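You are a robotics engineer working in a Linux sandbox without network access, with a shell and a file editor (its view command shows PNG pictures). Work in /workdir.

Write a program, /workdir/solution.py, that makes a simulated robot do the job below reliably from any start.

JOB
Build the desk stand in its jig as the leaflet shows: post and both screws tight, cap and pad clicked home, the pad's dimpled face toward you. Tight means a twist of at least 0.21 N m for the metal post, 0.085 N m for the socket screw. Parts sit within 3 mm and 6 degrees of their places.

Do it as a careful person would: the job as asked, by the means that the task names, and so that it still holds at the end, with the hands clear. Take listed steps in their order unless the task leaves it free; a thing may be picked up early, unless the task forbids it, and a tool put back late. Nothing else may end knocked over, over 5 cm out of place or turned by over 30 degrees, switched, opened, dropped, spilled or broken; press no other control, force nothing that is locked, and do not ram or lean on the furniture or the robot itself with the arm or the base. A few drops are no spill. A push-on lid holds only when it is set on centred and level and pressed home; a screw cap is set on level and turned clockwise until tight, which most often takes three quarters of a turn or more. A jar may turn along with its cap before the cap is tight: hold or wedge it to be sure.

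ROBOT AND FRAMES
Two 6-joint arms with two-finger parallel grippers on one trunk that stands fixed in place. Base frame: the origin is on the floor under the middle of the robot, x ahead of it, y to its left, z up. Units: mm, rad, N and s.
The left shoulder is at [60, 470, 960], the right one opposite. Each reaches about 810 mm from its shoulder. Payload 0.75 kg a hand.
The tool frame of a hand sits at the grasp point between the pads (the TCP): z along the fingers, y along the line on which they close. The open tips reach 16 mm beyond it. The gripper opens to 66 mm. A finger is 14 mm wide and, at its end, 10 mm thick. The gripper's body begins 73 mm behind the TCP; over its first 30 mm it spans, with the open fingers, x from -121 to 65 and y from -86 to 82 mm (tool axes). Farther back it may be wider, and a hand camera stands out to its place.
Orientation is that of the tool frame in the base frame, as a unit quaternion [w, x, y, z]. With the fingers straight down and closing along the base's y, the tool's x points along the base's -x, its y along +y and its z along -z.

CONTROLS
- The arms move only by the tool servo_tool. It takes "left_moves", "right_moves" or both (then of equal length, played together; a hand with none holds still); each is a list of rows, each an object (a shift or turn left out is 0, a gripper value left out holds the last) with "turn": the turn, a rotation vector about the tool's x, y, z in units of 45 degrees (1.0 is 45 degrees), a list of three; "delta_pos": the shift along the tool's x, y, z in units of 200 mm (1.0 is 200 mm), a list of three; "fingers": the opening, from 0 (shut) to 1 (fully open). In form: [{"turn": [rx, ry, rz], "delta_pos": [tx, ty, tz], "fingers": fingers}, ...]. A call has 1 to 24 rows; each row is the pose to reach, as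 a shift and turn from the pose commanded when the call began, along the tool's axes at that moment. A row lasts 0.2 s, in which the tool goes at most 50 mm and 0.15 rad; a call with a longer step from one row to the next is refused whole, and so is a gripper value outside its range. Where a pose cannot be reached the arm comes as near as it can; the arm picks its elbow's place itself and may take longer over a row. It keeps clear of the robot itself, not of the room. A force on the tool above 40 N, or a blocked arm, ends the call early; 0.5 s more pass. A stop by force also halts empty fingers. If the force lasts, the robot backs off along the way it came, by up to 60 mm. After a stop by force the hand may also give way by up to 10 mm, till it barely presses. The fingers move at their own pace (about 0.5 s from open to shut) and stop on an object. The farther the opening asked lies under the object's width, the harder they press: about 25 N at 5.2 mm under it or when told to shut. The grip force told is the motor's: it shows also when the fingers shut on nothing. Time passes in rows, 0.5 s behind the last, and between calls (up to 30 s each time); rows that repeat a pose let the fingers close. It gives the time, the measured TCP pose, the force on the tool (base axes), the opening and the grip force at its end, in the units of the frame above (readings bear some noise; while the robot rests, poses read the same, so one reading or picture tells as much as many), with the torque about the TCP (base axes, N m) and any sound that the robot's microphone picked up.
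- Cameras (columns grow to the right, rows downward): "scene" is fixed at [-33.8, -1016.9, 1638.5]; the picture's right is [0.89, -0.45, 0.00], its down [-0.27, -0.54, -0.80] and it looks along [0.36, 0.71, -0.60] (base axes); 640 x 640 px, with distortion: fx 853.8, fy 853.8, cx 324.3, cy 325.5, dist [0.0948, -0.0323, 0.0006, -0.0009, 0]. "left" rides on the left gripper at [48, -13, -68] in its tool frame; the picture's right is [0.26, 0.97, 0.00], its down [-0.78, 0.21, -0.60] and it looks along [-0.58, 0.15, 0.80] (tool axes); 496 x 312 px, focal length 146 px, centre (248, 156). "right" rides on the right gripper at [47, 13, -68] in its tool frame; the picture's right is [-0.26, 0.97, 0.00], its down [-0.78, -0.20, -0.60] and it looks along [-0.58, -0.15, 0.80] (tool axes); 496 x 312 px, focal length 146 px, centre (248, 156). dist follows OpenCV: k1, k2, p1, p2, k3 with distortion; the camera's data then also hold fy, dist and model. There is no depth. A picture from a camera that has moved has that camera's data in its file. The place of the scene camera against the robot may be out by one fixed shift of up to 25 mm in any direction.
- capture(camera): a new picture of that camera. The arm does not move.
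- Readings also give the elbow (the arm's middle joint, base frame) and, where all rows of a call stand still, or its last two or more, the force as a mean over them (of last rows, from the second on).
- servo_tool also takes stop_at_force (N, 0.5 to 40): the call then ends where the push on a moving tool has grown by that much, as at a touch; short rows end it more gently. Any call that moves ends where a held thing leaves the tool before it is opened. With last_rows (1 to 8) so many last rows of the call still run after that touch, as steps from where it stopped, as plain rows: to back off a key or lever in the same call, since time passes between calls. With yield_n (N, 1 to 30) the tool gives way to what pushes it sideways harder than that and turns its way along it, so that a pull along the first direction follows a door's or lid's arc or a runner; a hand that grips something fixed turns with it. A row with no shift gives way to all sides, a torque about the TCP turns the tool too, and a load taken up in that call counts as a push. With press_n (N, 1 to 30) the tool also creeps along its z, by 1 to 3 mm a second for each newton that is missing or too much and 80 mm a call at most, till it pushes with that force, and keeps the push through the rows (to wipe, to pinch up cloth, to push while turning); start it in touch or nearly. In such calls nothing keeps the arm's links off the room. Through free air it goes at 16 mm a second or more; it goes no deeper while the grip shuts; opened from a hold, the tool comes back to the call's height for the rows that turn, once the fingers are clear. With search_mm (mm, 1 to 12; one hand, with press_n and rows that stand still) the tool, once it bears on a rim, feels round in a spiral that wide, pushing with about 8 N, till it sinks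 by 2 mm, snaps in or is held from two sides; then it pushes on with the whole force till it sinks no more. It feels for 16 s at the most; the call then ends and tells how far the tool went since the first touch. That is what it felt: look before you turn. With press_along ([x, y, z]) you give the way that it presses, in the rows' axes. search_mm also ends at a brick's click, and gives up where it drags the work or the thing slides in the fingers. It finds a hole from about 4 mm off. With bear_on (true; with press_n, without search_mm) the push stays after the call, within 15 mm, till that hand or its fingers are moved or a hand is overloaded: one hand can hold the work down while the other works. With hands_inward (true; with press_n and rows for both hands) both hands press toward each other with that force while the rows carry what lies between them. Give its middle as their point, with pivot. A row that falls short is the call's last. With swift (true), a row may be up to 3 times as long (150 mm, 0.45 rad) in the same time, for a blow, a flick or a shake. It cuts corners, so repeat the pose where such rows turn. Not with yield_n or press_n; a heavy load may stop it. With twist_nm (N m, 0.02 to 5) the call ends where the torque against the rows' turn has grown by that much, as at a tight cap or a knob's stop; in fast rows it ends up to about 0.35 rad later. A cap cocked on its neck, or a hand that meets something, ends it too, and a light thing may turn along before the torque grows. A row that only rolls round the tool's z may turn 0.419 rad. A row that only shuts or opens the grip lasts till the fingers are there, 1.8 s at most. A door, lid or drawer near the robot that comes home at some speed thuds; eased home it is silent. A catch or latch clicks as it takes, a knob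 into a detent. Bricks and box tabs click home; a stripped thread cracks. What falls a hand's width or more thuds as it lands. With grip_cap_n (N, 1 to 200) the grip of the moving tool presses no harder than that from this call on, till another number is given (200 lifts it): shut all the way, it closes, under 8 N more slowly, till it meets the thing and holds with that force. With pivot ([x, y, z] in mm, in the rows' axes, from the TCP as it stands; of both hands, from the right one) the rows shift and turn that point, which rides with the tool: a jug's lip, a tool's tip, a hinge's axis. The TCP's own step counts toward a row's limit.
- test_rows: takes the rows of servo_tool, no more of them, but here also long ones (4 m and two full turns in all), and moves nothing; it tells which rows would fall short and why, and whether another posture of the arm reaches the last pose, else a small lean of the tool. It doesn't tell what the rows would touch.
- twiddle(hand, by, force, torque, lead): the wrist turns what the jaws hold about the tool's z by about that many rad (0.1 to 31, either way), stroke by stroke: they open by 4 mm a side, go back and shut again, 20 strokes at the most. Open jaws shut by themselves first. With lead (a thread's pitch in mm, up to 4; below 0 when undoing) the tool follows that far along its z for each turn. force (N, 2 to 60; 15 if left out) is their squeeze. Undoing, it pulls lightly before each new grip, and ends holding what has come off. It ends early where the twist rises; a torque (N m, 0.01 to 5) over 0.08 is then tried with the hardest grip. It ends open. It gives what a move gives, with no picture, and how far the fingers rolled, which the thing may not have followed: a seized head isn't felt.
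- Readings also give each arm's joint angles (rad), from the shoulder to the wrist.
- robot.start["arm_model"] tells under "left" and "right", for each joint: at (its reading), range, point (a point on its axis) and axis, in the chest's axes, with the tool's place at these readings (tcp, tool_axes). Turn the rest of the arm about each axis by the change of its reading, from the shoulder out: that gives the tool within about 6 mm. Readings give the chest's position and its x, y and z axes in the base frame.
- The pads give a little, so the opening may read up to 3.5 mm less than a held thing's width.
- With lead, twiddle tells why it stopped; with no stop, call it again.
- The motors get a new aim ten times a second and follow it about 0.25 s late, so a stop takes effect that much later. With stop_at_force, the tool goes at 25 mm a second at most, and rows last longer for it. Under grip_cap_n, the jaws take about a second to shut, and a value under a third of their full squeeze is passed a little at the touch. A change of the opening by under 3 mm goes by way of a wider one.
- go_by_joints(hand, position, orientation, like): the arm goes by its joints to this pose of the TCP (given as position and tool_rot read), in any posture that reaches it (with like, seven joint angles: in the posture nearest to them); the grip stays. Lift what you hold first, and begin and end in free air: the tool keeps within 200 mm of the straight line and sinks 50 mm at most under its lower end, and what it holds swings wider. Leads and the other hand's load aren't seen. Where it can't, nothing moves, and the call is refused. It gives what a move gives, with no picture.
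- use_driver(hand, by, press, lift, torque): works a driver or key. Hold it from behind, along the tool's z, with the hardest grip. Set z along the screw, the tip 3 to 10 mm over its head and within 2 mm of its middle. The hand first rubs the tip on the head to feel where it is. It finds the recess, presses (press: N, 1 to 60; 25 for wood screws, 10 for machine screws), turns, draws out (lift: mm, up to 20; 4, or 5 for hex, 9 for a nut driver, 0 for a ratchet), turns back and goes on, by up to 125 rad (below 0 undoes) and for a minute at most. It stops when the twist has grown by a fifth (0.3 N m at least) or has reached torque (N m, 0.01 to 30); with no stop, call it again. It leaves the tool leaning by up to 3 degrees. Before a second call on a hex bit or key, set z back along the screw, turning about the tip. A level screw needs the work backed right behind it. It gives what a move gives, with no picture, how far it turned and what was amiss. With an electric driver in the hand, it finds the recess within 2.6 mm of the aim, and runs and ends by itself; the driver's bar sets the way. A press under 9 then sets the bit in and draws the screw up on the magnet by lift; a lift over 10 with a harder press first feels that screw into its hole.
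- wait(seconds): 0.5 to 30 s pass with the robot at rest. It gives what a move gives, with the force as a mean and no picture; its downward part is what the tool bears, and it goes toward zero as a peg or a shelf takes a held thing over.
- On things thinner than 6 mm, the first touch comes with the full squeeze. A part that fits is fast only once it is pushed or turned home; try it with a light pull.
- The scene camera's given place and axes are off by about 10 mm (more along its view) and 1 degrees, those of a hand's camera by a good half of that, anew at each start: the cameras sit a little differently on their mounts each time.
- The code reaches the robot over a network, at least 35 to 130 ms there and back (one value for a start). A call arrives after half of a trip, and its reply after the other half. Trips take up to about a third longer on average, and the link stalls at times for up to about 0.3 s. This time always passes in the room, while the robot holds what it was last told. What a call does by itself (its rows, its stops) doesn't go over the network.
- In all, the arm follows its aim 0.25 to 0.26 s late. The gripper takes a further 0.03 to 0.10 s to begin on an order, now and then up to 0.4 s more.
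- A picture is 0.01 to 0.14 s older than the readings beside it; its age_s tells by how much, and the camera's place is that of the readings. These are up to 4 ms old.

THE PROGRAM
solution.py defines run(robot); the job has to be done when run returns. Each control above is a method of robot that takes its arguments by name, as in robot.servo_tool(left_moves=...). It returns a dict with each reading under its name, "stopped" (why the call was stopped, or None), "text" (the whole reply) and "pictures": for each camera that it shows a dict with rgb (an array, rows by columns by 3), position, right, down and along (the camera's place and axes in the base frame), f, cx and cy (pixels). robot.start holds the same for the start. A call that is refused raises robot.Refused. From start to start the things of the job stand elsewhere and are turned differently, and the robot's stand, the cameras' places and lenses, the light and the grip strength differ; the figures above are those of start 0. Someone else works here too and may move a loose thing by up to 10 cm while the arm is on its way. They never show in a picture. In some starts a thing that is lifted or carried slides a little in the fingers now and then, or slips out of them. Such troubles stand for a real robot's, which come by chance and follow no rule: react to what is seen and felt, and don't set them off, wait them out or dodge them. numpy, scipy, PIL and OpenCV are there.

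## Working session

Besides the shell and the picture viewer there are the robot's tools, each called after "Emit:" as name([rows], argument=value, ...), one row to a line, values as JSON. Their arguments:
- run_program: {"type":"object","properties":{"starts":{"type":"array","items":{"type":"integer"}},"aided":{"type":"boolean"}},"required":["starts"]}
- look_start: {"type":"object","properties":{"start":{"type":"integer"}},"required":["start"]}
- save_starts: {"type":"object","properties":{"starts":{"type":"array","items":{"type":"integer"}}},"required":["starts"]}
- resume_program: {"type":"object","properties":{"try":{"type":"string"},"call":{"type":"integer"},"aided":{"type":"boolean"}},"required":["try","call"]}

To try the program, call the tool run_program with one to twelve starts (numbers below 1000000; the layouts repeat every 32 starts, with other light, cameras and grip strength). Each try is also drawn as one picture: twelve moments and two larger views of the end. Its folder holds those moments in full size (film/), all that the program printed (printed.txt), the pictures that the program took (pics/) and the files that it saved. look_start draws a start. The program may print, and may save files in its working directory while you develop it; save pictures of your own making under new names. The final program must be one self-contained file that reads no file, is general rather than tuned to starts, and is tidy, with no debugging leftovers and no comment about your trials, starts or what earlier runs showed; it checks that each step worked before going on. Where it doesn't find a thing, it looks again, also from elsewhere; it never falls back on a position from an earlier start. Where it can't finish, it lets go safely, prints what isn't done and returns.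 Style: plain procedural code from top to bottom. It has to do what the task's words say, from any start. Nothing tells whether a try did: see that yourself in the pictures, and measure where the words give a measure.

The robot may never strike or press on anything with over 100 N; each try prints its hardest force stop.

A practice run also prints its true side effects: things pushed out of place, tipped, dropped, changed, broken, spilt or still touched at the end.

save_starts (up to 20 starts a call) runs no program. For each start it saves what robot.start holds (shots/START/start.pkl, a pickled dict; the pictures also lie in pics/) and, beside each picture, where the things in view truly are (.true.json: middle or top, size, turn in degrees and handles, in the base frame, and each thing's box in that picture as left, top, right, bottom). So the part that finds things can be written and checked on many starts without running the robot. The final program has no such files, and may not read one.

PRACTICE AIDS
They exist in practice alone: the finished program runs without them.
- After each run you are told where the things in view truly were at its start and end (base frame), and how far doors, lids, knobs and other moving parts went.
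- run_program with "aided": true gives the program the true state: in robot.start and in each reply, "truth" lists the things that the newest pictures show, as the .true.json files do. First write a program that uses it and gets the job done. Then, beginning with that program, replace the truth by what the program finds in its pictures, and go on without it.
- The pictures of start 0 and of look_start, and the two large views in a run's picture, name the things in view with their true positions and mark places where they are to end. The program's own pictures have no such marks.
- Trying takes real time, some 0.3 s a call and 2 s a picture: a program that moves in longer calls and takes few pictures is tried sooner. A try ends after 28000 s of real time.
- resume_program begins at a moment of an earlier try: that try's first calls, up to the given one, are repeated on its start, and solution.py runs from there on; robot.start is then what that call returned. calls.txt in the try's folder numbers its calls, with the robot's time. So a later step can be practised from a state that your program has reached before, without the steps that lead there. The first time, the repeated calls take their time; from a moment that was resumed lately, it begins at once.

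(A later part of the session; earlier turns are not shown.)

```bash
cd /workdir; cat src/p1*; cat src/p2*
```

```text
"""Builds the desk stand of the leaflet in its jig.

The hand cameras are matched against edge models of the parts. One Kalman filter holds the
errors of both arms and the pose of every thing, so a held part and its seat are always
known against each other. Lengths are in mm, angles in rad, poses are 4 x 4 matrices.
"""
import functools
import itertools

import cv2
import numpy as np
from scipy.spatial.transform import Rotation

# ---------------------------------------------------------------- poses

DEG = np.pi / 180
UP = np.array([0., 0., 1.])
DOWN = np.diag([-1., 1., -1.])
FREE = 1e4


def frame(R=np.eye(3), p=(0, 0, 0)):
    T = np.eye(4)
    T[:3, :3], T[:3, 3] = R, p
    return T


def rot_y(a):
    c, s = np.cos(a), np.sin(a)
    return np.array([[c, 0, s], [0, 1, 0], [-s, 0, c]])


def rot_z(a):
    c, s = np.cos(a), np.sin(a)
    return np.array([[c, -s, 0], [s, c, 0], [0, 0, 1]])


def at(x=0., y=0., z=0., yaw=0.):
    return frame(rot_z(yaw), (x, y, z))


def yaw_of(T):
    return np.arctan2(T[1, 0], T[0, 0])


def wrap(a):
    return (a + np.pi) % (2 * np.pi) - np.pi


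def invert(T):
    return frame(T[:3, :3].T, -T[:3, 3] @ T[:3, :3])


def apply(T, points):
    return points @ T[:3, :3].T + T[:3, 3]


def from_twist(d):
    return frame(Rotation.from_rotvec(d[3:]).as_matrix(), d[:3])


def to_twist(T):
    return np.r_[T[:3, 3], Rotation.from_matrix(T[:3, :3]).as_rotvec()]


def adjoint(T):
    A = np.zeros((6, 6))
    A[:3, :3] = A[3:, 3:] = T[:3, :3]
    A[:3, 3:] = np.cross(T[:3, 3], T[:3, :3].T).T
    return A


def spread(side, height, lean, turn):
    """Standard deviations of a pose: mm sideways, mm upward, degrees of lean and of turn."""
    return np.array([side, side, height, lean * DEG, lean * DEG, turn * DEG])


# ---------------------------------------------------------------- the robot

HANDS = ('left', 'right')
OTHER = {'left': 'right', 'right': 'left'}
SIDE = {'left': -1, 'right': 1}
SHOULDER = {'left': np.array([60., 470., 960.]), 'right': np.array([60., -470., 960.])}
UPPER_ARM, FOREARM, WRIST = np.array([59.55, 0., 299.95]), 300., 199.8
JOINT_LOW = np.array([-2.9, -1.7, 0.3, -2.9, 0.15, -2.9])
JOINT_HIGH = np.array([2.9, 1.17, 3.0, 2.9, 2.1, 2.9])
OPENING = 66.
MOUNT = {hand: frame(Rotation.from_matrix([[-.2560 * s, -.7750, -.5778], [.9667, -.2053 * s, -.1530 * s],
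                                           [0, -.5977, .8017]]).as_matrix(), (48, 12.9 * s, -67.6))
         for hand, s in SIDE.items()}
# A finger in tool axes, y counted outward from its gripping face: the hulls of its two halves, its clear edges.
FINGER_BLADE = np.array([[7.3, .2, 16.8], [.4, .1, 16.6], [-2.4, .7, 11.6], [9.7, 3.4, 13.9], [18.2, 21.2, -27.4],
                         [-23, 6.3, -46.4], [22, 7.4, -55], [-26, 7, -64], [22, 7, -62]])
FINGER_ROOT = np.array([[18.2, 21.2, -27.4], [20, 31, -36], [22, 41, -48], [22, 45, -60], [22, 7.4, -55], [0, 9, -62]])
FINGER_EDGES = np.array([[[7.3, .25, 16.77], [.43, .15, 16.55], [3, 1, 8]],
                         [[-2.37, .68, 11.63], [-22.96, 6.29, -46.42], [0, 2, 0]],
                         [[9.67, 3.39, 13.85], [18.15, 21.2, -27.43], [10, 4, -15]],
                         [[5.63, 3.61, -13.82], [10.53, 6.2, -39.86], [14, 5, -25]],
                         [[21.98, 7.41, -55.19], [.26, 9.52, -54.76], [10, 8, -62]],
                         [[13.7, 6.67, -45.32], [20.88, 7.58, -53.01], [22, 6, -42]]])


def chain(hand, q):
    """The tool's pose at joint angles q, each joint's axis and a point on it, and the links' directions."""
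    s, shoulder = SIDE[hand], SHOULDER[hand]
    R1 = rot_z(s * q[0]) @ rot_y(q[1])
    R3 = R1 @ rot_y(q[2]) @ rot_z(s * q[3])
    R5 = R3 @ rot_y(q[4]) @ rot_z(s * q[5])
    elbow = shoulder + R1 @ UPPER_ARM
    wrist = elbow + FOREARM * R3[:, 2]
    axes = np.array([s * UP, R1[:, 1], R1[:, 1], s * R3[:, 2], R3[:, 1], s * R5[:, 2]])
    points = np.array([shoulder, shoulder, elbow, wrist, wrist, wrist])
    links = np.array([(elbow - shoulder) / FOREARM, R3[:, 2], R5[:, 2], R5[:, 0]])
    return frame(R5, wrist + WRIST * R5[:, 2]), axes, points, links


def joints_for(hand, T):
    s, R = SIDE[hand], T[:3, :3]
    w = T[:3, 3] - WRIST * R[:, 2] - SHOULDER[hand]
    upper, crook = np.linalg.norm(UPPER_ARM), np.arctan2(UPPER_ARM[0], UPPER_ARM[2])
    bend = np.arccos(np.clip((w @ w - upper ** 2 - FOREARM ** 2) / (2 * upper * FOREARM), -1, 1))
    waist = np.arctan2(w[1], w[0])
    lean = np.arctan2(np.hypot(w[0], w[1]), w[2]) - np.arctan2(FOREARM * np.sin(bend), upper + FOREARM * np.cos(bend))
    M = (rot_z(waist) @ rot_y(lean + bend)).T @ R
    return np.array([s * waist, lean - crook, bend + crook, s * np.arctan2(M[1, 2], M[0, 2]),
                     np.arccos(np.clip(M[2, 2], -1, 1)), s * np.arctan2(M[2, 1], -M[2, 0])])


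def stretch(hand, T):
    return np.linalg.norm(T[:3, 3] - WRIST * T[:3, 2] - SHOULDER[hand])


# ---------------------------------------------------------------- the things

TABLE = 750.
DISC, BLOCK = 0, 1


def disc(x, y, z0, z1, radius, hole=0., rims=2):
    """A round solid. Both of its rims show as edges, or the upper one, or none."""
    return DISC, x, y, z0, z1, radius, hole, 0., rims


def block(x, y, z0, z1, length, width, yaw=0., rims=2):
    return BLOCK, x, y, z0, z1, length / 2, width / 2, yaw * DEG, rims


def tower(x, length, top):
    return [block(x, 0, 8, top, length, 33.6)] + [block(x, y, top, top + 5.5, length, 4.5) for y in (-14.55, 14.55)]


BOARD_POSTS = -107.5 + 43 * np.arange(6)
SHAPES = {
    'jig': [block(68, 0, 0, 8, 263, 122)] + tower(136.5, 28, 142) + tower(175.5, 20, 158.5)
    + [block(48.6 * np.cos(a * DEG), 48.6 * np.sin(a * DEG), 8, 12, 5.5, 24, a) for a in (45, 135, 225, 315)]
    + [block(x, -52.3, 8, 13, 6, 11) for x in (-9.4, 9.4)] + [block(0, -61, 8, 12, 30, 6, rims=0)]
    + [disc(x, y, 8, 12, 5.5, rims=0) for x in (-54, 190) for y in (-52, 52)],
    'tray': [block(0, 0, 0, 6, 165, 70, rims=1)] + [s for x in (-47.5, 47.5) for s in (disc(x, 0, 6, 16, 13), disc(x, 0, 16, 21, 6.5))],
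    'board': [block(0, -1, 0, 6, 250, 60, rims=1)] + [disc(x, 0, 6, 16, 7.5) for x in BOARD_POSTS[:4]]
    + [disc(x, 0, 16, 21, 5.3) for x in BOARD_POSTS[:2]] + [disc(x, 0, 6, 17, 8.2, 3.7) for x in BOARD_POSTS[4:]],
    'rack': [block(0, -35, 0, 6, 180, 125, rims=1), block(-4, -65, 6, 23, 132, 54, rims=0)]
    + [block(x, 0, 6, 48, 12, 30, rims=0) for x in (-33, 33)],
    'foot': [disc(0, 0, 0, 3.5, 45), block(0, -50, 0, 3.5, 12, 14), disc(0, 0, 3.5, 34.5, 7.8), disc(0, 0, 34.5, 52, 3.6)],
    'weight': [disc(0, 0, 0, 6, 28, 8.3)],
    'dome': [disc(0, 0, 0, 4, 45), disc(0, 0, 4, 14, 38, rims=0), disc(0, 0, 14, 24, 26, rims=0),
             disc(0, 0, 24, 33, 19.5, 7.9)],
    'post': [disc(0, 0, 0, 81, 16), disc(0, 0, 81, 111, 10.6)],
    'sleeve': [disc(0, 0, 0, 80, 20, 17.2)],
    'collar': [disc(0, 0, 0, 19, 21, 11.9), block(30, 0, 0, 12, 30, 17.4), disc(50, 0, 0, 12, 12), disc(50, 0, 12, 30.5, 5.1, 3.2)],
    'cap': [disc(0, 0, 0, 11, 19.6), disc(0, 0, 11, 15, 12, rims=0)],
    'nylon': [disc(0, 0, 0, 2, 12, 5.8)],
    'arm': [disc(0, 0, 0, 13.3, 12, 6), block(40, 0, 0, 13.3, 66, 17.5), block(80.3, 0, 0, 13.3, 17.4, 24), disc(89, 0, 0, 13.3, 12),
            disc(89, 0, 13.3, 32, 5.1, 3.2)],
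    'cup': [disc(0, 0, 0, 5.4, 11, 3.2)],
    'screw': [disc(0, 0, 0, 12, 3), disc(0, 0, 12, 18, 4.8, 2.7)],
    'holder': [disc(0, 0, 0, 13.3, 12, 6), block(15, 0, 0, 13.3, 14, 17.5), block(34, 0, 0, 3, 24, 24), block(34, 0, 3, 32, 24, 17.5)],
    'pad': [block(0, 0, 19, 123, 86, 8), block(0, 0, 0, 19, 12, 4)],
}
# The leaning leaflet and the wall behind it, from the leaflet's lower edge.
BACKDROP = [block(0, 100 + 16 * k, -5, 30 * (k + 1), 426, 200) for k in range(9)] + [block(0, 245, -5, 600, 1600, 100)]
PLATFORM = [block(0, 0, 0, 880, 344, 2000)]
FORKS = {'arm': np.array([136.5, 0, 141.5]), 'holder': np.array([175.5, 0, 157.5])}
FIXTURES = ('jig', 'tray', 'board', 'rack')
SCREWS, CLICKED = ('screw1', 'screw2'), ('cap', 'pad')
ROUND = ('weight', 'dome', 'post', 'sleeve', 'cap', 'nylon', 'cup', 'screw')
# How the parts lie that can fall over, with their middle over the origin.
LYING = {'post': frame(rot_y(90 * DEG), (-55.5, 0, 16)), 'sleeve': frame(rot_y(90 * DEG), (-40, 0, 20)),
         'screw': frame(rot_y(78 * DEG), (-8.8, 0, 2.5))}


def kind_of(name):
    return name.rstrip('12')


def is_lying(T):
    return bool(T[2, 2] < .7)


def edge_points(solids, eye, step):
    """Points and directions along the edges that the solids show to an eye."""
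    points, ways, owners = [], [], []

    def line(a, b, owner):
        a, b = np.array(a, float), np.array(b, float)
        length = np.linalg.norm(b - a)
        n = int(length / step + .5)
        if n:
            points.append(a + np.outer((np.arange(n) + .5) / n, b - a))
            ways.append(np.tile((b - a) / length, (n, 1)))
            owners.append(np.full(n, owner))

    for owner, (form, x, y, z0, z1, a, b, yaw, rims) in enumerate(solids):
        levels = (z1, z0)[:rims]
        if rims and form == DISC:
            for r in (a, b) if b else (a,):
                t = np.linspace(0, 2 * np.pi, max(12, int(2 * np.pi * r / step)), endpoint=False)
                for z in levels:
                    points.append(np.c_[x + r * np.cos(t), y + r * np.sin(t), np.full(len(t), z)])
                    ways.append(np.c_[-np.sin(t), np.cos(t), 0 * t])
                    owners.append(np.full(len(t), owner))
            away = np.hypot(eye[0] - x, eye[1] - y)
            for s in (-1, 1) if away > 1.05 * a else ():
                t = np.arctan2(eye[1] - y, eye[0] - x) + s * np.arccos(a / away)
                foot = x + a * np.cos(t), y + a * np.sin(t)
                line((*foot, z0), (*foot, z1), owner)
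        elif rims:
            corners = np.array([[a, b], [-a, b], [-a, -b], [a, -b]]) @ rot_z(yaw)[:2, :2].T + [x, y]
            for i in range(4):
                line((*corners[i], z0), (*corners[i], z1), owner)
                for z in levels:
                    line((*corners[i], z), (*corners[i - 1], z), owner)
    points, ways, owners = np.vstack(points), np.vstack(ways), np.concatenate(owners)
    tops = np.array([s[4] for s in solids])[owners]
    keep = np.ones(len(points), bool)
    for k, solid in enumerate(solids):
        keep &= (owners == k) | (tops > solid[4] + .3) | (clearance([solid], points) > .05)
    return points[keep], ways[keep]


def outline_of(solids, step=4.):
    """Points along all rims of the solids."""
    return edge_points([solid[:8] + (2,) for solid in solids], FREE * UP, step)[0]


def clearance(solids, points):
    """How far each point lies outside the solids (below zero: inside)."""
    nearest = np.full(points.shape[:-1], FREE)
    for form, x, y, z0, z1, a, b, yaw, _ in solids:
        p = points[..., :2] - [x, y]
        if form == DISC:
            r = np.hypot(p[..., 0], p[..., 1])
            side = np.maximum(r - a, b - r) if b else r - a
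        else:
            side = (abs(p @ rot_z(yaw)[:2, :2]) - [a, b]).max(-1)
        nearest = np.minimum(nearest, np.maximum(side, np.maximum(z0 - points[..., 2], points[..., 2] - z1)))
    return nearest


def hidden(solids, points, eye, grow):
    """Which points the solids, grown a little, hide from an eye."""
    out = np.zeros(len(points), bool)
    sight = eye - points + 1e-9
    for form, x, y, z0, z1, a, b, yaw, _ in solids:
        u, v = (z0 - grow - points[:, 2]) / sight[:, 2], (z1 + grow - points[:, 2]) / sight[:, 2]
        enter, leave = np.maximum(np.minimum(u, v), 0), np.minimum(np.maximum(u, v), 1)
        p, d = points[:, :2] - [x, y], sight[:, :2]
        if form == DISC:
            dd, pd = (d * d).sum(1), (p * d).sum(1)
            half = np.sqrt(np.maximum(pd * pd - dd * ((p * p).sum(1) - (a + grow) ** 2), 0))
            enter, leave = np.maximum(enter, (-pd - half) / dd), np.minimum(leave, (half - pd) / dd)
            hit = leave > enter
            if b:
                hit &= np.maximum(np.hypot(*(p + d * enter[:, None]).T), np.hypot(*(p + d * leave[:, None]).T)) > b - grow
        else:
            R, size = rot_z(yaw)[:2, :2], np.array([a, b]) + grow
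            u, v = (-size - p @ R) / (d @ R), (size - p @ R) / (d @ R)
            hit = np.minimum(leave, np.maximum(u, v).min(1)) > np.maximum(enter, np.minimum(u, v).max(1))
        out |= hit
    return out


def extent(solids):
    """The middle and the radius of a ball round the solids."""
    ends = np.array([[x + sx * reach, y + sy * reach, z] for form, x, y, z0, z1, a, b, _, _ in solids
                     for reach in [np.hypot(a, b) if form == BLOCK else a]
                     for sx, sy in ((1, 0), (-1, 0), (0, 1), (0, -1)) for z in (z0, z1)])
    middle = (ends.min(0) + ends.max(0)) / 2
    return middle, np.linalg.norm(ends - middle, axis=1).max()


BALL = {kind: extent(solids) for kind, solids in SHAPES.items()}
OUTLINE = {kind: outline_of(solids, max(4., BALL[kind][1] / 12)) for kind, solids in SHAPES.items()}


def middle_of(name, pose):
    return apply(pose, BALL[kind_of(name)][0])


def top_of(name, pose):
    return apply(pose, OUTLINE[kind_of(name)])[:, 2].max()


def levelled(name, pose):
    """The pose nearest to a given one in which a part stands or lies level."""
    if not is_lying(pose) or kind_of(name) not in LYING:
        return at(*pose[:3, 3], yaw_of(pose))
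    lie = LYING[kind_of(name)]
    level = at(yaw=np.arctan2(pose[1, 2], pose[0, 2])) @ lie
    return at(*middle_of(name, pose) - middle_of(name, level)) @ level


# ---------------------------------------------------------------- what is known, and how well

NAMES = ('jig', 'tray', 'board', 'rack', 'foot', 'weight1', 'weight2', 'dome', 'post', 'sleeve', 'collar', 'cap',
         'nylon1', 'nylon2', 'arm', 'cup1', 'cup2', 'screw1', 'screw2', 'holder', 'pad')
# The errors of an arm: joint offsets, play in the joints, sag (joint, link that loads it), the camera's seat.
SAG = ((1, 0), (1, 1), (1, 2), (2, 1), (2, 2), (3, 2), (4, 2), (3, 3), (4, 3), (5, 3))
PLAY, DRIFT = .17 * DEG, .1 * DEG
ARM_SPREAD = np.r_[np.array([1.2, 1.2, 1.2, 2, 2, 2]) * DEG, [PLAY] * 6,
                   np.array([.6, .7, .4, .6, .5, 1.2, 1.2, .4, .4, .4]) * DEG, spread(5, 6.5, .5, .5)]
ARM_SIZE = len(ARM_SPREAD)
SLOT = {hand: i * ARM_SIZE + np.arange(ARM_SIZE) for i, hand in enumerate(HANDS)}
SLOT.update({name: 2 * ARM_SIZE + 6 * i + np.arange(6) for i, name in enumerate(NAMES)})
SIZE = 2 * ARM_SIZE + 6 * len(NAMES)

READING = spread(.07, .07, .05, .05)

state = {}
things = {}


def begin(robot):
    things.clear()
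    state.clear()
    state.update(robot=robot, random=np.random.default_rng(0), built=[], done=[], command=dict.fromkeys(HANDS), mount={},
                 sounds='', lost={}, dropped=None, trim={hand: np.zeros(3) for hand in HANDS},
                 errors={hand: np.zeros(ARM_SIZE) for hand in HANDS}, joints={hand: np.zeros(6) for hand in HANDS},
                 cov=np.diag(np.r_[ARM_SPREAD, ARM_SPREAD, np.zeros(6 * len(NAMES))] ** 2))
    take_reply(robot.start)
    for hand in HANDS:
        tool = camera_reading(robot.start['pictures'][hand]) @ invert(MOUNT[hand])
        state['mount'][hand] = frame(p=-apply(invert(tool), np.array(robot.start[hand + '_position']))) @ MOUNT[hand]


def camera_reading(picture):
    axes = np.array([picture['right'], picture['down'], picture['along']]).T
    return frame(Rotation.from_matrix(axes).as_matrix(), picture['position'])


def joints_at(hand, T, rough, deviation):
    """Joint angles that agree best with a pose reading and with rough angles."""
    q = rough
    for _ in range(2):
        F, axes, points, _ = chain(hand, q)
        J = np.c_[np.cross(axes, T[:3, 3] - points), axes].T / READING[:, None]
        miss = np.r_[T[:3, 3] - F[:3, 3], Rotation.from_matrix(T[:3, :3] @ F[:3, :3].T).as_rotvec()] / READING
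        q = q + np.linalg.solve(J.T @ J + np.eye(6) / deviation ** 2, J.T @ miss + (rough - q) / deviation ** 2)
    return q


def take_reply(reply):
    state['reply'] = reply
    for hand in HANDS:
        T = frame(Rotation.from_quat(np.roll(reply[hand + '_tool_rot'], -1)).as_matrix(), reply[hand + '_position'])
        set_joints(hand, joints_at(hand, T, np.delete(reply[hand + '_joint angles'], 2), .04 * DEG))
    return reply


def gap_of(hand):
    return state['reply'][hand + '_finger_gap']


def set_joints(hand, q):
    """Notes new joint readings. The play of each joint that moved is unknown again, and its offset drifts."""
    moved = abs(q - state['joints'][hand])
    kept = np.exp(-.25 * (moved / PLAY) ** 2)
    offsets, slots, cov = SLOT[hand][:6], SLOT[hand][6:12], state['cov']
    cov[offsets, offsets] += DRIFT ** 2 * np.minimum(moved + moved.mean(), 1)
    cov[slots] *= kept[:, None]
    cov[:, slots] *= kept
    cov[slots, slots] += PLAY ** 2 * (1 - kept ** 2)
    state['errors'][hand][6:12] *= kept
    state['joints'][hand] = q


def error_basis(hand, q):
    _, axes, _, links = chain(hand, q)
    moments = axes @ np.cross(UP, links).T
    basis = np.c_[np.eye(6), np.eye(6), np.zeros((6, len(SAG)))]
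    for k, (joint, link) in enumerate(SAG):
        basis[joint, 12 + k] = moments[joint, link]
    return basis


def locate(name):
    """The true pose of a hand, a thing or the room (None), and how it hangs on the filter's state."""
    J = np.zeros((6, SIZE))
    if name is None:
        return np.eye(4), J
    if name in HANDS:
        q = state['joints'][name]
        basis = error_basis(name, q)
        T, axes, points, _ = chain(name, q + basis @ state['errors'][name][:-6])
        J[:, SLOT[name][:-6]] = np.c_[np.cross(points, axes), axes].T @ basis
        return T, J
    T, J = locate(things[name]['on'])
    T = T @ things[name]['pose']
    J[:, SLOT[name]] = adjoint(T)
    return T, J


def pose_of(name):
    return pose_of(things[name]['on']) @ things[name]['pose'] if name in things else locate(name)[0]


def camera_seat(hand):
    d = state['errors'][hand][-6:]
    return frame(from_twist(d)[:3, :3] @ MOUNT[hand][:3, :3], MOUNT[hand][:3, 3] + d[:3])


def locate_camera(hand):
    T, J = locate(hand)
    seat = camera_seat(hand)
    J[:, SLOT[hand][-6:]] = adjoint(T @ frame(p=seat[:3, 3]))
    return T @ seat, J


def correct(J, information, twist):
    """Kalman step for a measured twist that hangs on the state by J."""
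    PJ = state['cov'] @ J.T
    gain = PJ @ np.linalg.solve(np.eye(6) + information @ J @ PJ, information)
    change, cov = gain @ twist, state['cov'] - gain @ PJ.T
    state['cov'] = (cov + cov.T) / 2
    for hand in HANDS:
        state['errors'][hand] += change[SLOT[hand]]
    for name, thing in things.items():
        thing['pose'] = thing['pose'] @ from_twist(change[SLOT[name]])


def loosen(name, deviations, axes=np.eye(4)):
    """Adds doubt to a thing's pose, given in axes that are placed in the thing's own frame."""
    A = adjoint(axes)
    state['cov'][np.ix_(SLOT[name], SLOT[name])] += A @ np.diag(deviations ** 2) @ A.T


def shift_doubt(name, pose, side, turn, height=.1):
    """The covariance of a loose thing that may have shifted and turned on the ground."""
    A = adjoint(frame(pose[:3, :3].T, BALL[kind_of(name)][0]))
    return A @ np.diag(spread(side, height, height, turn * (is_lying(pose) or kind_of(name) not in ROUND)) ** 2) @ A.T


def loosen_on_ground(name, side, turn, height=.1):
    state['cov'][np.ix_(SLOT[name], SLOT[name])] += shift_doubt(name, pose_of(name), side, turn, height)


def put(name, on, pose, deviations):
    """Starts a thing afresh at a pose on another one."""
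    things[name] = {'on': on, 'pose': pose}
    state['cov'][SLOT[name]] = 0
    state['cov'][:, SLOT[name]] = 0
    loosen(name, deviations)


def put_loose(name, pose, height=.1):
    put(name, None, pose, np.zeros(6))
    loosen_on_ground(name, 3, 6, height)


def hand_over(name, on):
    """From now on the thing rides on another one, or on a hand, or on the room."""
    (T, J), (base, base_J) = locate(name), locate(on)
    A = np.eye(SIZE)
    A[SLOT[name]] = adjoint(invert(T)) @ (J - base_J)
    state['cov'] = A @ state['cov'] @ A.T
    things[name] = {'on': on, 'pose': invert(base) @ T}


def pin(name, spot, base, place, deviations):
    """Tells the filter that a spot of a thing lies at a place of its base, within the deviations."""
    (T, J), (B, base_J) = locate(name), locate(base)
    T, B = T @ spot, B @ place
    correct(adjoint(invert(B)) @ (J - base_J), np.diag(deviations ** -2.), -to_twist(invert(B) @ T))
```

```bash
cd /workdir; cat src/p3*
```

```text
# ---------------------------------------------------------------- seeing

def project(view, points):
    """Pixels of points given in the camera's frame."""
    return view['f'] * points[..., :2] / np.maximum(points[..., 2:], 1) + view['centre']


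def sample(image, pixels, way=cv2.INTER_LINEAR):
    pixels = pixels.astype(np.float32)
    return cv2.remap(image, pixels[..., 0], pixels[..., 1], way, borderMode=cv2.BORDER_REPLICATE)


def finger_points(points, side, gap):
    return (points + [0, gap / 2, 0]) * [1, side, 1]


def view_from(hand, picture):
    """A picture made ready for matching: its gradients, its thin edges and the pixels free of the fingers."""
    view = {'hand': hand, 'rgb': picture['rgb'], 'gap': gap_of(hand), 'f': picture['f'],
            'centre': np.array([picture['cx'], picture['cy']]) - .5,
            'joints': joints_at(hand, camera_reading(picture) @ invert(state['mount'][hand]), state['joints'][hand], .07 * DEG)}
    smooth = cv2.GaussianBlur(255 * (picture['rgb'].astype(np.float32) / 255) ** .8, (0, 0), .7)
    gx, gy = cv2.Sobel(smooth, -1, 1, 0) / 8, cv2.Sobel(smooth, -1, 0, 1) / 8
    view['gradient'] = [(100 * g).astype(np.int16) for g in (gx, gy)]
    double = np.dstack([(gx * gx - gy * gy).mean(2), 2 * (gx * gy).mean(2)])
    strength, angle = np.hypot(double[..., 0], double[..., 1]) ** .5, np.arctan2(double[..., 1], double[..., 0]) / 2
    grid, step = np.dstack(np.mgrid[:angle.shape[0], :angle.shape[1]][::-1]), np.dstack([np.cos(angle), np.sin(angle)])
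    ridge = (strength > 2) & (strength >= sample(strength, grid + step)) & (strength >= sample(strength, grid - step))
    covered = np.zeros(angle.shape, np.uint8)
    for side in (-1, 1):
        for half in (FINGER_BLADE, FINGER_ROOT):
            hull = project(view, apply(invert(camera_seat(hand)), finger_points(half, side, view['gap'])))
            cv2.fillConvexPoly(covered, cv2.convexHull(hull.round().astype(np.int32)), 1)
    view['free'] = cv2.dilate(covered, np.ones((5, 5))) == 0
    view['edges'] = (double * (view['free'] * ridge / (strength * (strength + 8) + 1e-6))[..., None]).astype(np.float32)
    return view


def snapshot(hand):
    view = view_from(hand, state['robot'].capture(camera=hand)['pictures'][hand])
    set_joints(hand, view['joints'])
    return view


def finger_outline(view, seat):
    """Pixels along the clear edges of the open fingers, their outward normals, and which are the long ones."""
    pixels, normals, long = [], [], []
    for side in (-1, 1):
        near = side == SIDE[view['hand']]
        for k, edge in enumerate(FINGER_EDGES):
            if near and k == 3:
                continue
            a, b, inner = apply(invert(seat), finger_points(edge, side, view['gap']))
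            share = (.25 if near else .6) if k == 4 else 1
            line = project(view, a + np.outer(np.linspace(0, share, 16 if k else 4), b - a))
            normal = (line[-1] - line[0])[::-1] * [-1, 1] / np.linalg.norm(line[-1] - line[0])
            pixels.append(line)
            normals += [normal * np.sign(normal @ (line[0] - project(view, inner)))] * len(line)
            long += [k < 3] * len(line)
    return np.vstack(pixels), np.array(normals), np.array(long)


def seat_camera(view):
    """Finds how the camera sits on its hand from the outline of the fingers."""
    hand = view['hand']
    grey = cv2.GaussianBlur(view['rgb'].astype(np.float32).mean(2), (0, 0), .6)
    flat = cv2.GaussianBlur(np.clip(grey, 30, 90), (0, 0), 2)
    place = frame(p=MOUNT[hand][:3, 3])

    def outline(d):
        return finger_outline(view, place @ from_twist(d) @ invert(place) @ MOUNT[hand])

    def contrast(d):
        pixels, normals, long = outline(d)
        return (sample(flat, (pixels + 4 * normals)[None, long]) - sample(flat, (pixels - 4 * normals)[None, long])).mean()

    d = np.zeros(6)
    for step, n in ((4, 3), (2, 1), (1, 1)):
        d = max((d + np.r_[shift * step, 0, 0, 0] for shift in np.mgrid[-n:n + 1, -n:n + 1, -n:n + 1].reshape(3, -1).T), key=contrast)
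    prior = np.diag(ARM_SPREAD[-6:] ** -2.)
    for reach in (7, 5, 4, 3, 3, 2, 2):
        pixels, normals, _ = outline(d)
        steps = np.arange(-reach - 1, reach + 1.01, .25)
        profile = sample(grey, pixels[:, None] + steps[:, None] * normals[:, None])
        rise, steps = profile[:, 4:] - profile[:, :-4], steps[2:-2]
        merit = rise * (sample(grey, pixels[:, None] + (steps[:, None] - 3) * normals[:, None]) < 80)
        best = merit.argmax(1)
        peak = np.maximum(rise - rise[np.arange(len(best)), best, None] / 2, 0) * (abs(steps - steps[best, None]) < 2.1)
        offset = (peak * steps).sum(1) / (peak.sum(1) + 1e-9)
        inside = ((pixels > 5) & (pixels < np.array(grey.shape[::-1]) - 6)).all(1)
        weight = inside * (merit.max(1) > 12) / (1 + (3 * offset / reach) ** 2) ** 2
        H = np.array([((outline(d + 1e-4 * e)[0] - pixels) * normals).sum(1) / 1e-4 for e in np.eye(6)]).T
        information = H.T @ (H * weight[:, None])
        d = d + np.linalg.solve(information + prior, H.T @ (weight * offset) - prior @ d)
    state['errors'][hand][-6:] = d
    state['cov'][np.ix_(SLOT[hand][-6:], SLOT[hand][-6:])] = (
        np.linalg.inv(information + prior) + np.diag(spread(.3, .4, .1, .1) ** 2))


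def visible_edges(view, camera, name, pose, margin=2.):
    """The edge points of a thing that the view shows: points, their directions and their weights."""
    solids, (middle, radius) = SHAPES[kind_of(name)], BALL[kind_of(name)]
    seen = invert(camera) @ pose
    eye = invert(seen)[:3, 3]
    distance = np.linalg.norm(eye - middle)
    step = max(1.2, distance / 75, radius / 40)
    points, ways = edge_points(solids, eye, step)
    ahead = apply(seen, points)
    pixels = project(view, ahead)
    keep = (ahead[:, 2] > 20) & ((pixels > 4) & (pixels < np.array(view['free'].shape[::-1]) - 5)).all(1)
    keep[keep] = view['free'][tuple(pixels[keep].round().astype(int).T[::-1])]
    keep[keep] = ~hidden(solids, points[keep], eye, -.15)
    for other in things:
        if other != name and keep.any():
            into = invert(pose_of(other)) @ pose
            other_middle, other_radius = BALL[kind_of(other)]
            way = apply(invert(into), other_middle) - eye
            along = np.clip(way @ (middle - eye) / distance ** 2, 0, 1)
            if np.linalg.norm(way - along * (middle - eye)) < other_radius + radius:
                grow = margin if {things[other]['on'], things.get(name, {}).get('on')} & set(HANDS) else -.15
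                keep[keep] = ~hidden(SHAPES[kind_of(other)], apply(into, points[keep]), apply(into, eye), grow)
    points, ways = points[keep], ways[keep]
    length = np.linalg.norm(project(view, apply(seen, points + step * ways)) - pixels[keep], axis=1)
    return points, ways, np.minimum(length / 1.8, 1)


def edge_layout(view, seen, points, ways):
    """Pixels and normals of edge points, and how the pixels move with a twist of the thing."""
    ahead = apply(seen, points)
    pixels = project(view, ahead)
    lens = np.zeros((len(points), 2, 3))
    lens[:, 0, 0] = lens[:, 1, 1] = 1
    lens[:, :, 2] = -ahead[:, :2] / ahead[:, 2:]
    lens = (lens * view['f'] / ahead[:, 2, None, None]) @ seen[:3, :3]
    along = np.einsum('nij,nj->ni', lens, ways)
    normals = along[:, ::-1] * [-1, 1] / (np.linalg.norm(along, axis=1, keepdims=True) + 1e-9)
    return pixels, normals, np.concatenate([lens, np.cross(points[:, None], lens)], axis=2)


def doubled(normals):
    return np.stack([normals[..., 0] ** 2 - normals[..., 1] ** 2, 2 * normals[..., 0] * normals[..., 1]], axis=-1)


def widened(edges, blur):
    edges = cv2.GaussianBlur(edges, (0, 0), blur) * (2.5 * blur)
    return edges / np.maximum(1, np.hypot(edges[..., :1], edges[..., 1:]))


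def edge_offsets(view, pixels, normals, width):
    """How far along its normal the nearest fitting edge lies from each pixel, and how clear it is."""
    steps = np.arange(-np.ceil(5 * width + 2), np.ceil(5 * width + 2) + 1) / 2
    gx, gy = (sample(g, pixels[:, None] + steps[:, None] * normals[:, None], cv2.INTER_CUBIC) / 100 for g in view['gradient'])
    nx, ny = normals[:, 0, None, None], normals[:, 1, None, None]
    along, across = np.sqrt(((gx * nx + gy * ny) ** 2).mean(2)), np.sqrt(((gy * nx - gx * ny) ** 2).mean(2))
    middle = along[:, 1:-1]
    peak = (middle > along[:, :-2]) & (middle >= along[:, 2:]) & (across[:, 1:-1] < .6 * middle) & (middle > 2)
    merit = peak * middle / (middle + 20) * np.exp(-.5 * (steps[1:-1] / (width + .4)) ** 2)
    best, rows = merit.argmax(1), np.arange(len(pixels))
    a, b, c = (along[rows, best + k] for k in range(3))
    return steps[best + 1] + .25 * (a - c) / np.minimum(a - 2 * b + c, -1e-6), peak[rows, best] * b / (b + 8)


def search(view, seen, edges, cov):
    """The twist, within the doubt, that lays the edge points best on the picture's edges."""
    random = state['random']
    points, ways, weights = (e[::len(edges[0]) // 130 + 1] for e in edges)
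    pixels, normals, motion = edge_layout(view, seen, points, ways)
    values, vectors = np.linalg.eigh(cov)
    root = vectors * np.sqrt(np.maximum(values, 0))
    effect = np.einsum('ni,nij->nj', normals, motion) @ root * np.sqrt(weights / weights.sum())[:, None]
    _, sizes, basis = np.linalg.svd(effect, full_matrices=False)
    root, sizes = (root @ basis.T)[:, sizes > .5], sizes[sizes > .5]
    if not len(sizes):
        return np.zeros(6)
    count = int(np.clip(30 * np.prod(np.maximum(sizes, 1)), 200, 3000))
    trials = random.normal(0, 1.3, (count, len(sizes)))
    blur = np.clip(sizes[0] / 4, 1.2, 4)
    for _ in range(4):
        moved = pixels + (motion.reshape(-1, 6) @ root @ trials.T).T.reshape(len(trials), -1, 2)
        fit = (sample(widened(view['edges'], blur), moved) * doubled(normals)).sum(2) @ weights / weights.sum()
        best = trials[np.argsort(.004 * (trials ** 2).sum(1) - fit)[:24]]
        trials = np.vstack([best] + [best + random.normal(0, 1, best.shape) * np.minimum(.7 * blur / sizes, .6) for _ in range(14)])
        blur = max(.9, .65 * blur)
    return root @ best[0]


def contrast_of(view, seen, name):
    """How much a thing's silhouette differs in colour from the ring round it."""
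    mask = np.zeros(view['free'].shape, np.uint8)
    for solid in SHAPES[kind_of(name)]:
        cv2.fillConvexPoly(mask, cv2.convexHull(project(view, apply(seen, outline_of([solid]))).round().astype(np.int32)), 1)
    near, far = (cv2.dilate(mask, np.ones((size, size))) > 0 for size in (5, 11))
    inside, ring = view['rgb'][(mask > 0) & view['free']], view['rgb'][far & ~near & view['free']]
    if min(len(inside), len(ring)) < 8:
        return 0.
    usual = np.median(ring, axis=0)
    inside, ring = (np.clip(5 * abs(colours - usual).max(1) / (usual.max() + 40), 0, 1).mean() for colours in (inside, ring))
    return inside - ring


def match(view, camera, name, pose, cov):
    """Fits a thing's edges to a view. Gives the twist to the fit, its information, its support and its size."""
    edges = visible_edges(view, camera, name, pose)
    if edges[2].sum() < 8:
        return None
    twist = search(view, invert(camera) @ pose, edges, cov)
    points, ways, weights = visible_edges(view, camera, name, pose @ from_twist(twist))
    if weights.sum() < 8:
        return None
    for width in (1.1, .9, .7, .6, .6):
        pixels, normals, motion = edge_layout(view, invert(camera) @ pose @ from_twist(twist), points, ways)
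        offsets, clear = edge_offsets(view, pixels, normals, width)
        H = np.einsum('ni,nij->nj', normals, motion)
        weight = weights * clear / (1 + (offsets / (1.3 * width)) ** 2) ** 2
        information, pull = H.T @ (H * weight[:, None]), H.T @ (weight * (offsets + H @ twist))
        twist = cov @ np.linalg.solve(np.eye(6) + 4 * information @ cov, 4 * pull)
    support = (weights * clear * np.exp(-.5 * (offsets / .8) ** 2)).sum() / weights.sum()
    if name in SCREWS and pose[2, 3] < TABLE + 20:
        support += .5 * contrast_of(view, invert(camera) @ pose @ from_twist(twist), name) - .15
    measured = twist + np.linalg.solve(information + np.diag(spread(100, 100, 200, 200) ** -2.), pull - information @ twist)
    return {'twist': measured, 'fit': twist, 'information': information, 'support': support, 'size': weights.sum()}


def track(view, name, least=.25):
    """Refines a thing's pose, and the arm's errors, by a view. Gives the match, None where it isn't in view."""
    (camera, camera_J), (pose, J) = locate_camera(view['hand']), locate(name)
    middle, radius = BALL[kind_of(name)]
    way = apply(invert(pose), camera[:3, 3]) - middle
    distance = np.linalg.norm(way)
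    if distance > 25 * radius or distance > 450 + radius or apply(invert(camera) @ pose, middle)[2] < -radius:
        return None
    J = adjoint(invert(pose)) @ (J - camera_J)
    # What the edge models themselves are good for: little doubt across the line of sight, more along it.
    slack = np.diag(spread(.15 + distance / 600, .15 + distance / 600, 30 / radius, 20 / radius) ** 2)
    slack[:3, :3] += np.outer(way, way) * ((.006 + .3 / (radius + 8)) * (3 if things[name]['on'] in HANDS else 1)) ** 2
    slack = adjoint(frame(p=middle)) @ slack @ adjoint(frame(p=middle)).T
    found = match(view, camera, name, pose, J @ state['cov'] @ J.T + slack)
    if found and found['support'] > least:
        correct(J, np.linalg.solve(np.eye(6) + found['information'] @ slack, found['information']), found['twist'])
    return found


def support_of(view, name, least=.25):
    found = track(view, name, least) if name in things else None
    return found['support'] if found else 0.


def greys_at(view, name, points):
    """How light a view is at points of a thing; not a number where the fingers or the thing itself hide them."""
    seen = invert(locate_camera(view['hand'])[0]) @ pose_of(name)
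    pixels = project(view, apply(seen, points))[None]
    shown = sample(np.pad(view['free'][1:-1, 1:-1], 1).astype(np.float32), pixels)[0] > .9
    shown &= ~hidden(SHAPES[kind_of(name)], points + .5 * UP, invert(seen)[:3, 3], 0)
    return np.where(shown, sample(view['rgb'], pixels)[0].mean(1), np.nan)


def find_tab(view):
    """Turns the foot to where a view shows its tab, dark between lighter flanks."""
    turns = np.arange(-180, 180, 1.) * DEG
    marks = np.array([(x, y, 3.5) for x in (-3, 3, -9.5, 9.5) for y in (-49, -53)])
    greys = greys_at(view, 'foot', np.vstack([apply(at(yaw=turn), marks) for turn in turns])).reshape(len(turns), -1)
    tab, flank = greys[:, :4].max(1), greys[:, 4:].min(1)
    contrast = np.convolve(np.nan_to_num((flank - tab) / (flank + tab + 20)), np.ones(5) / 5, 'same')
    if contrast.max() > .2 and abs(turns[contrast.argmax()]) > 2.5 * DEG:
        things['foot']['pose'] = things['foot']['pose'] @ at(yaw=turns[contrast.argmax()])
        loosen('foot', spread(0, 0, 0, 1.5))


def is_pale(view, name):
    """Whether the ring of a nylon washer shows light against the dark parts."""
    greys = greys_at(view, name, np.array([apply(at(yaw=turn), np.array([8.8, 0, 2])) for turn in np.arange(0, 360, 10) * DEG]))
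    return (greys > .45 * np.percentile(view['rgb'].mean(2)[view['free']], 90)).sum() > .7 * np.isfinite(greys).sum()


def track_all(view, name):
    """Tracks the fixtures, what is built and one more thing. Gives how well that one shows."""
    for other in (*FIXTURES, *state['built']):
        if other != name:
            support_of(view, other)
    support = support_of(view, name)
    if name == 'foot' and support > .25:
        find_tab(view)
    return support


def look(hand, name):
    return track_all(snapshot(hand), name)
```

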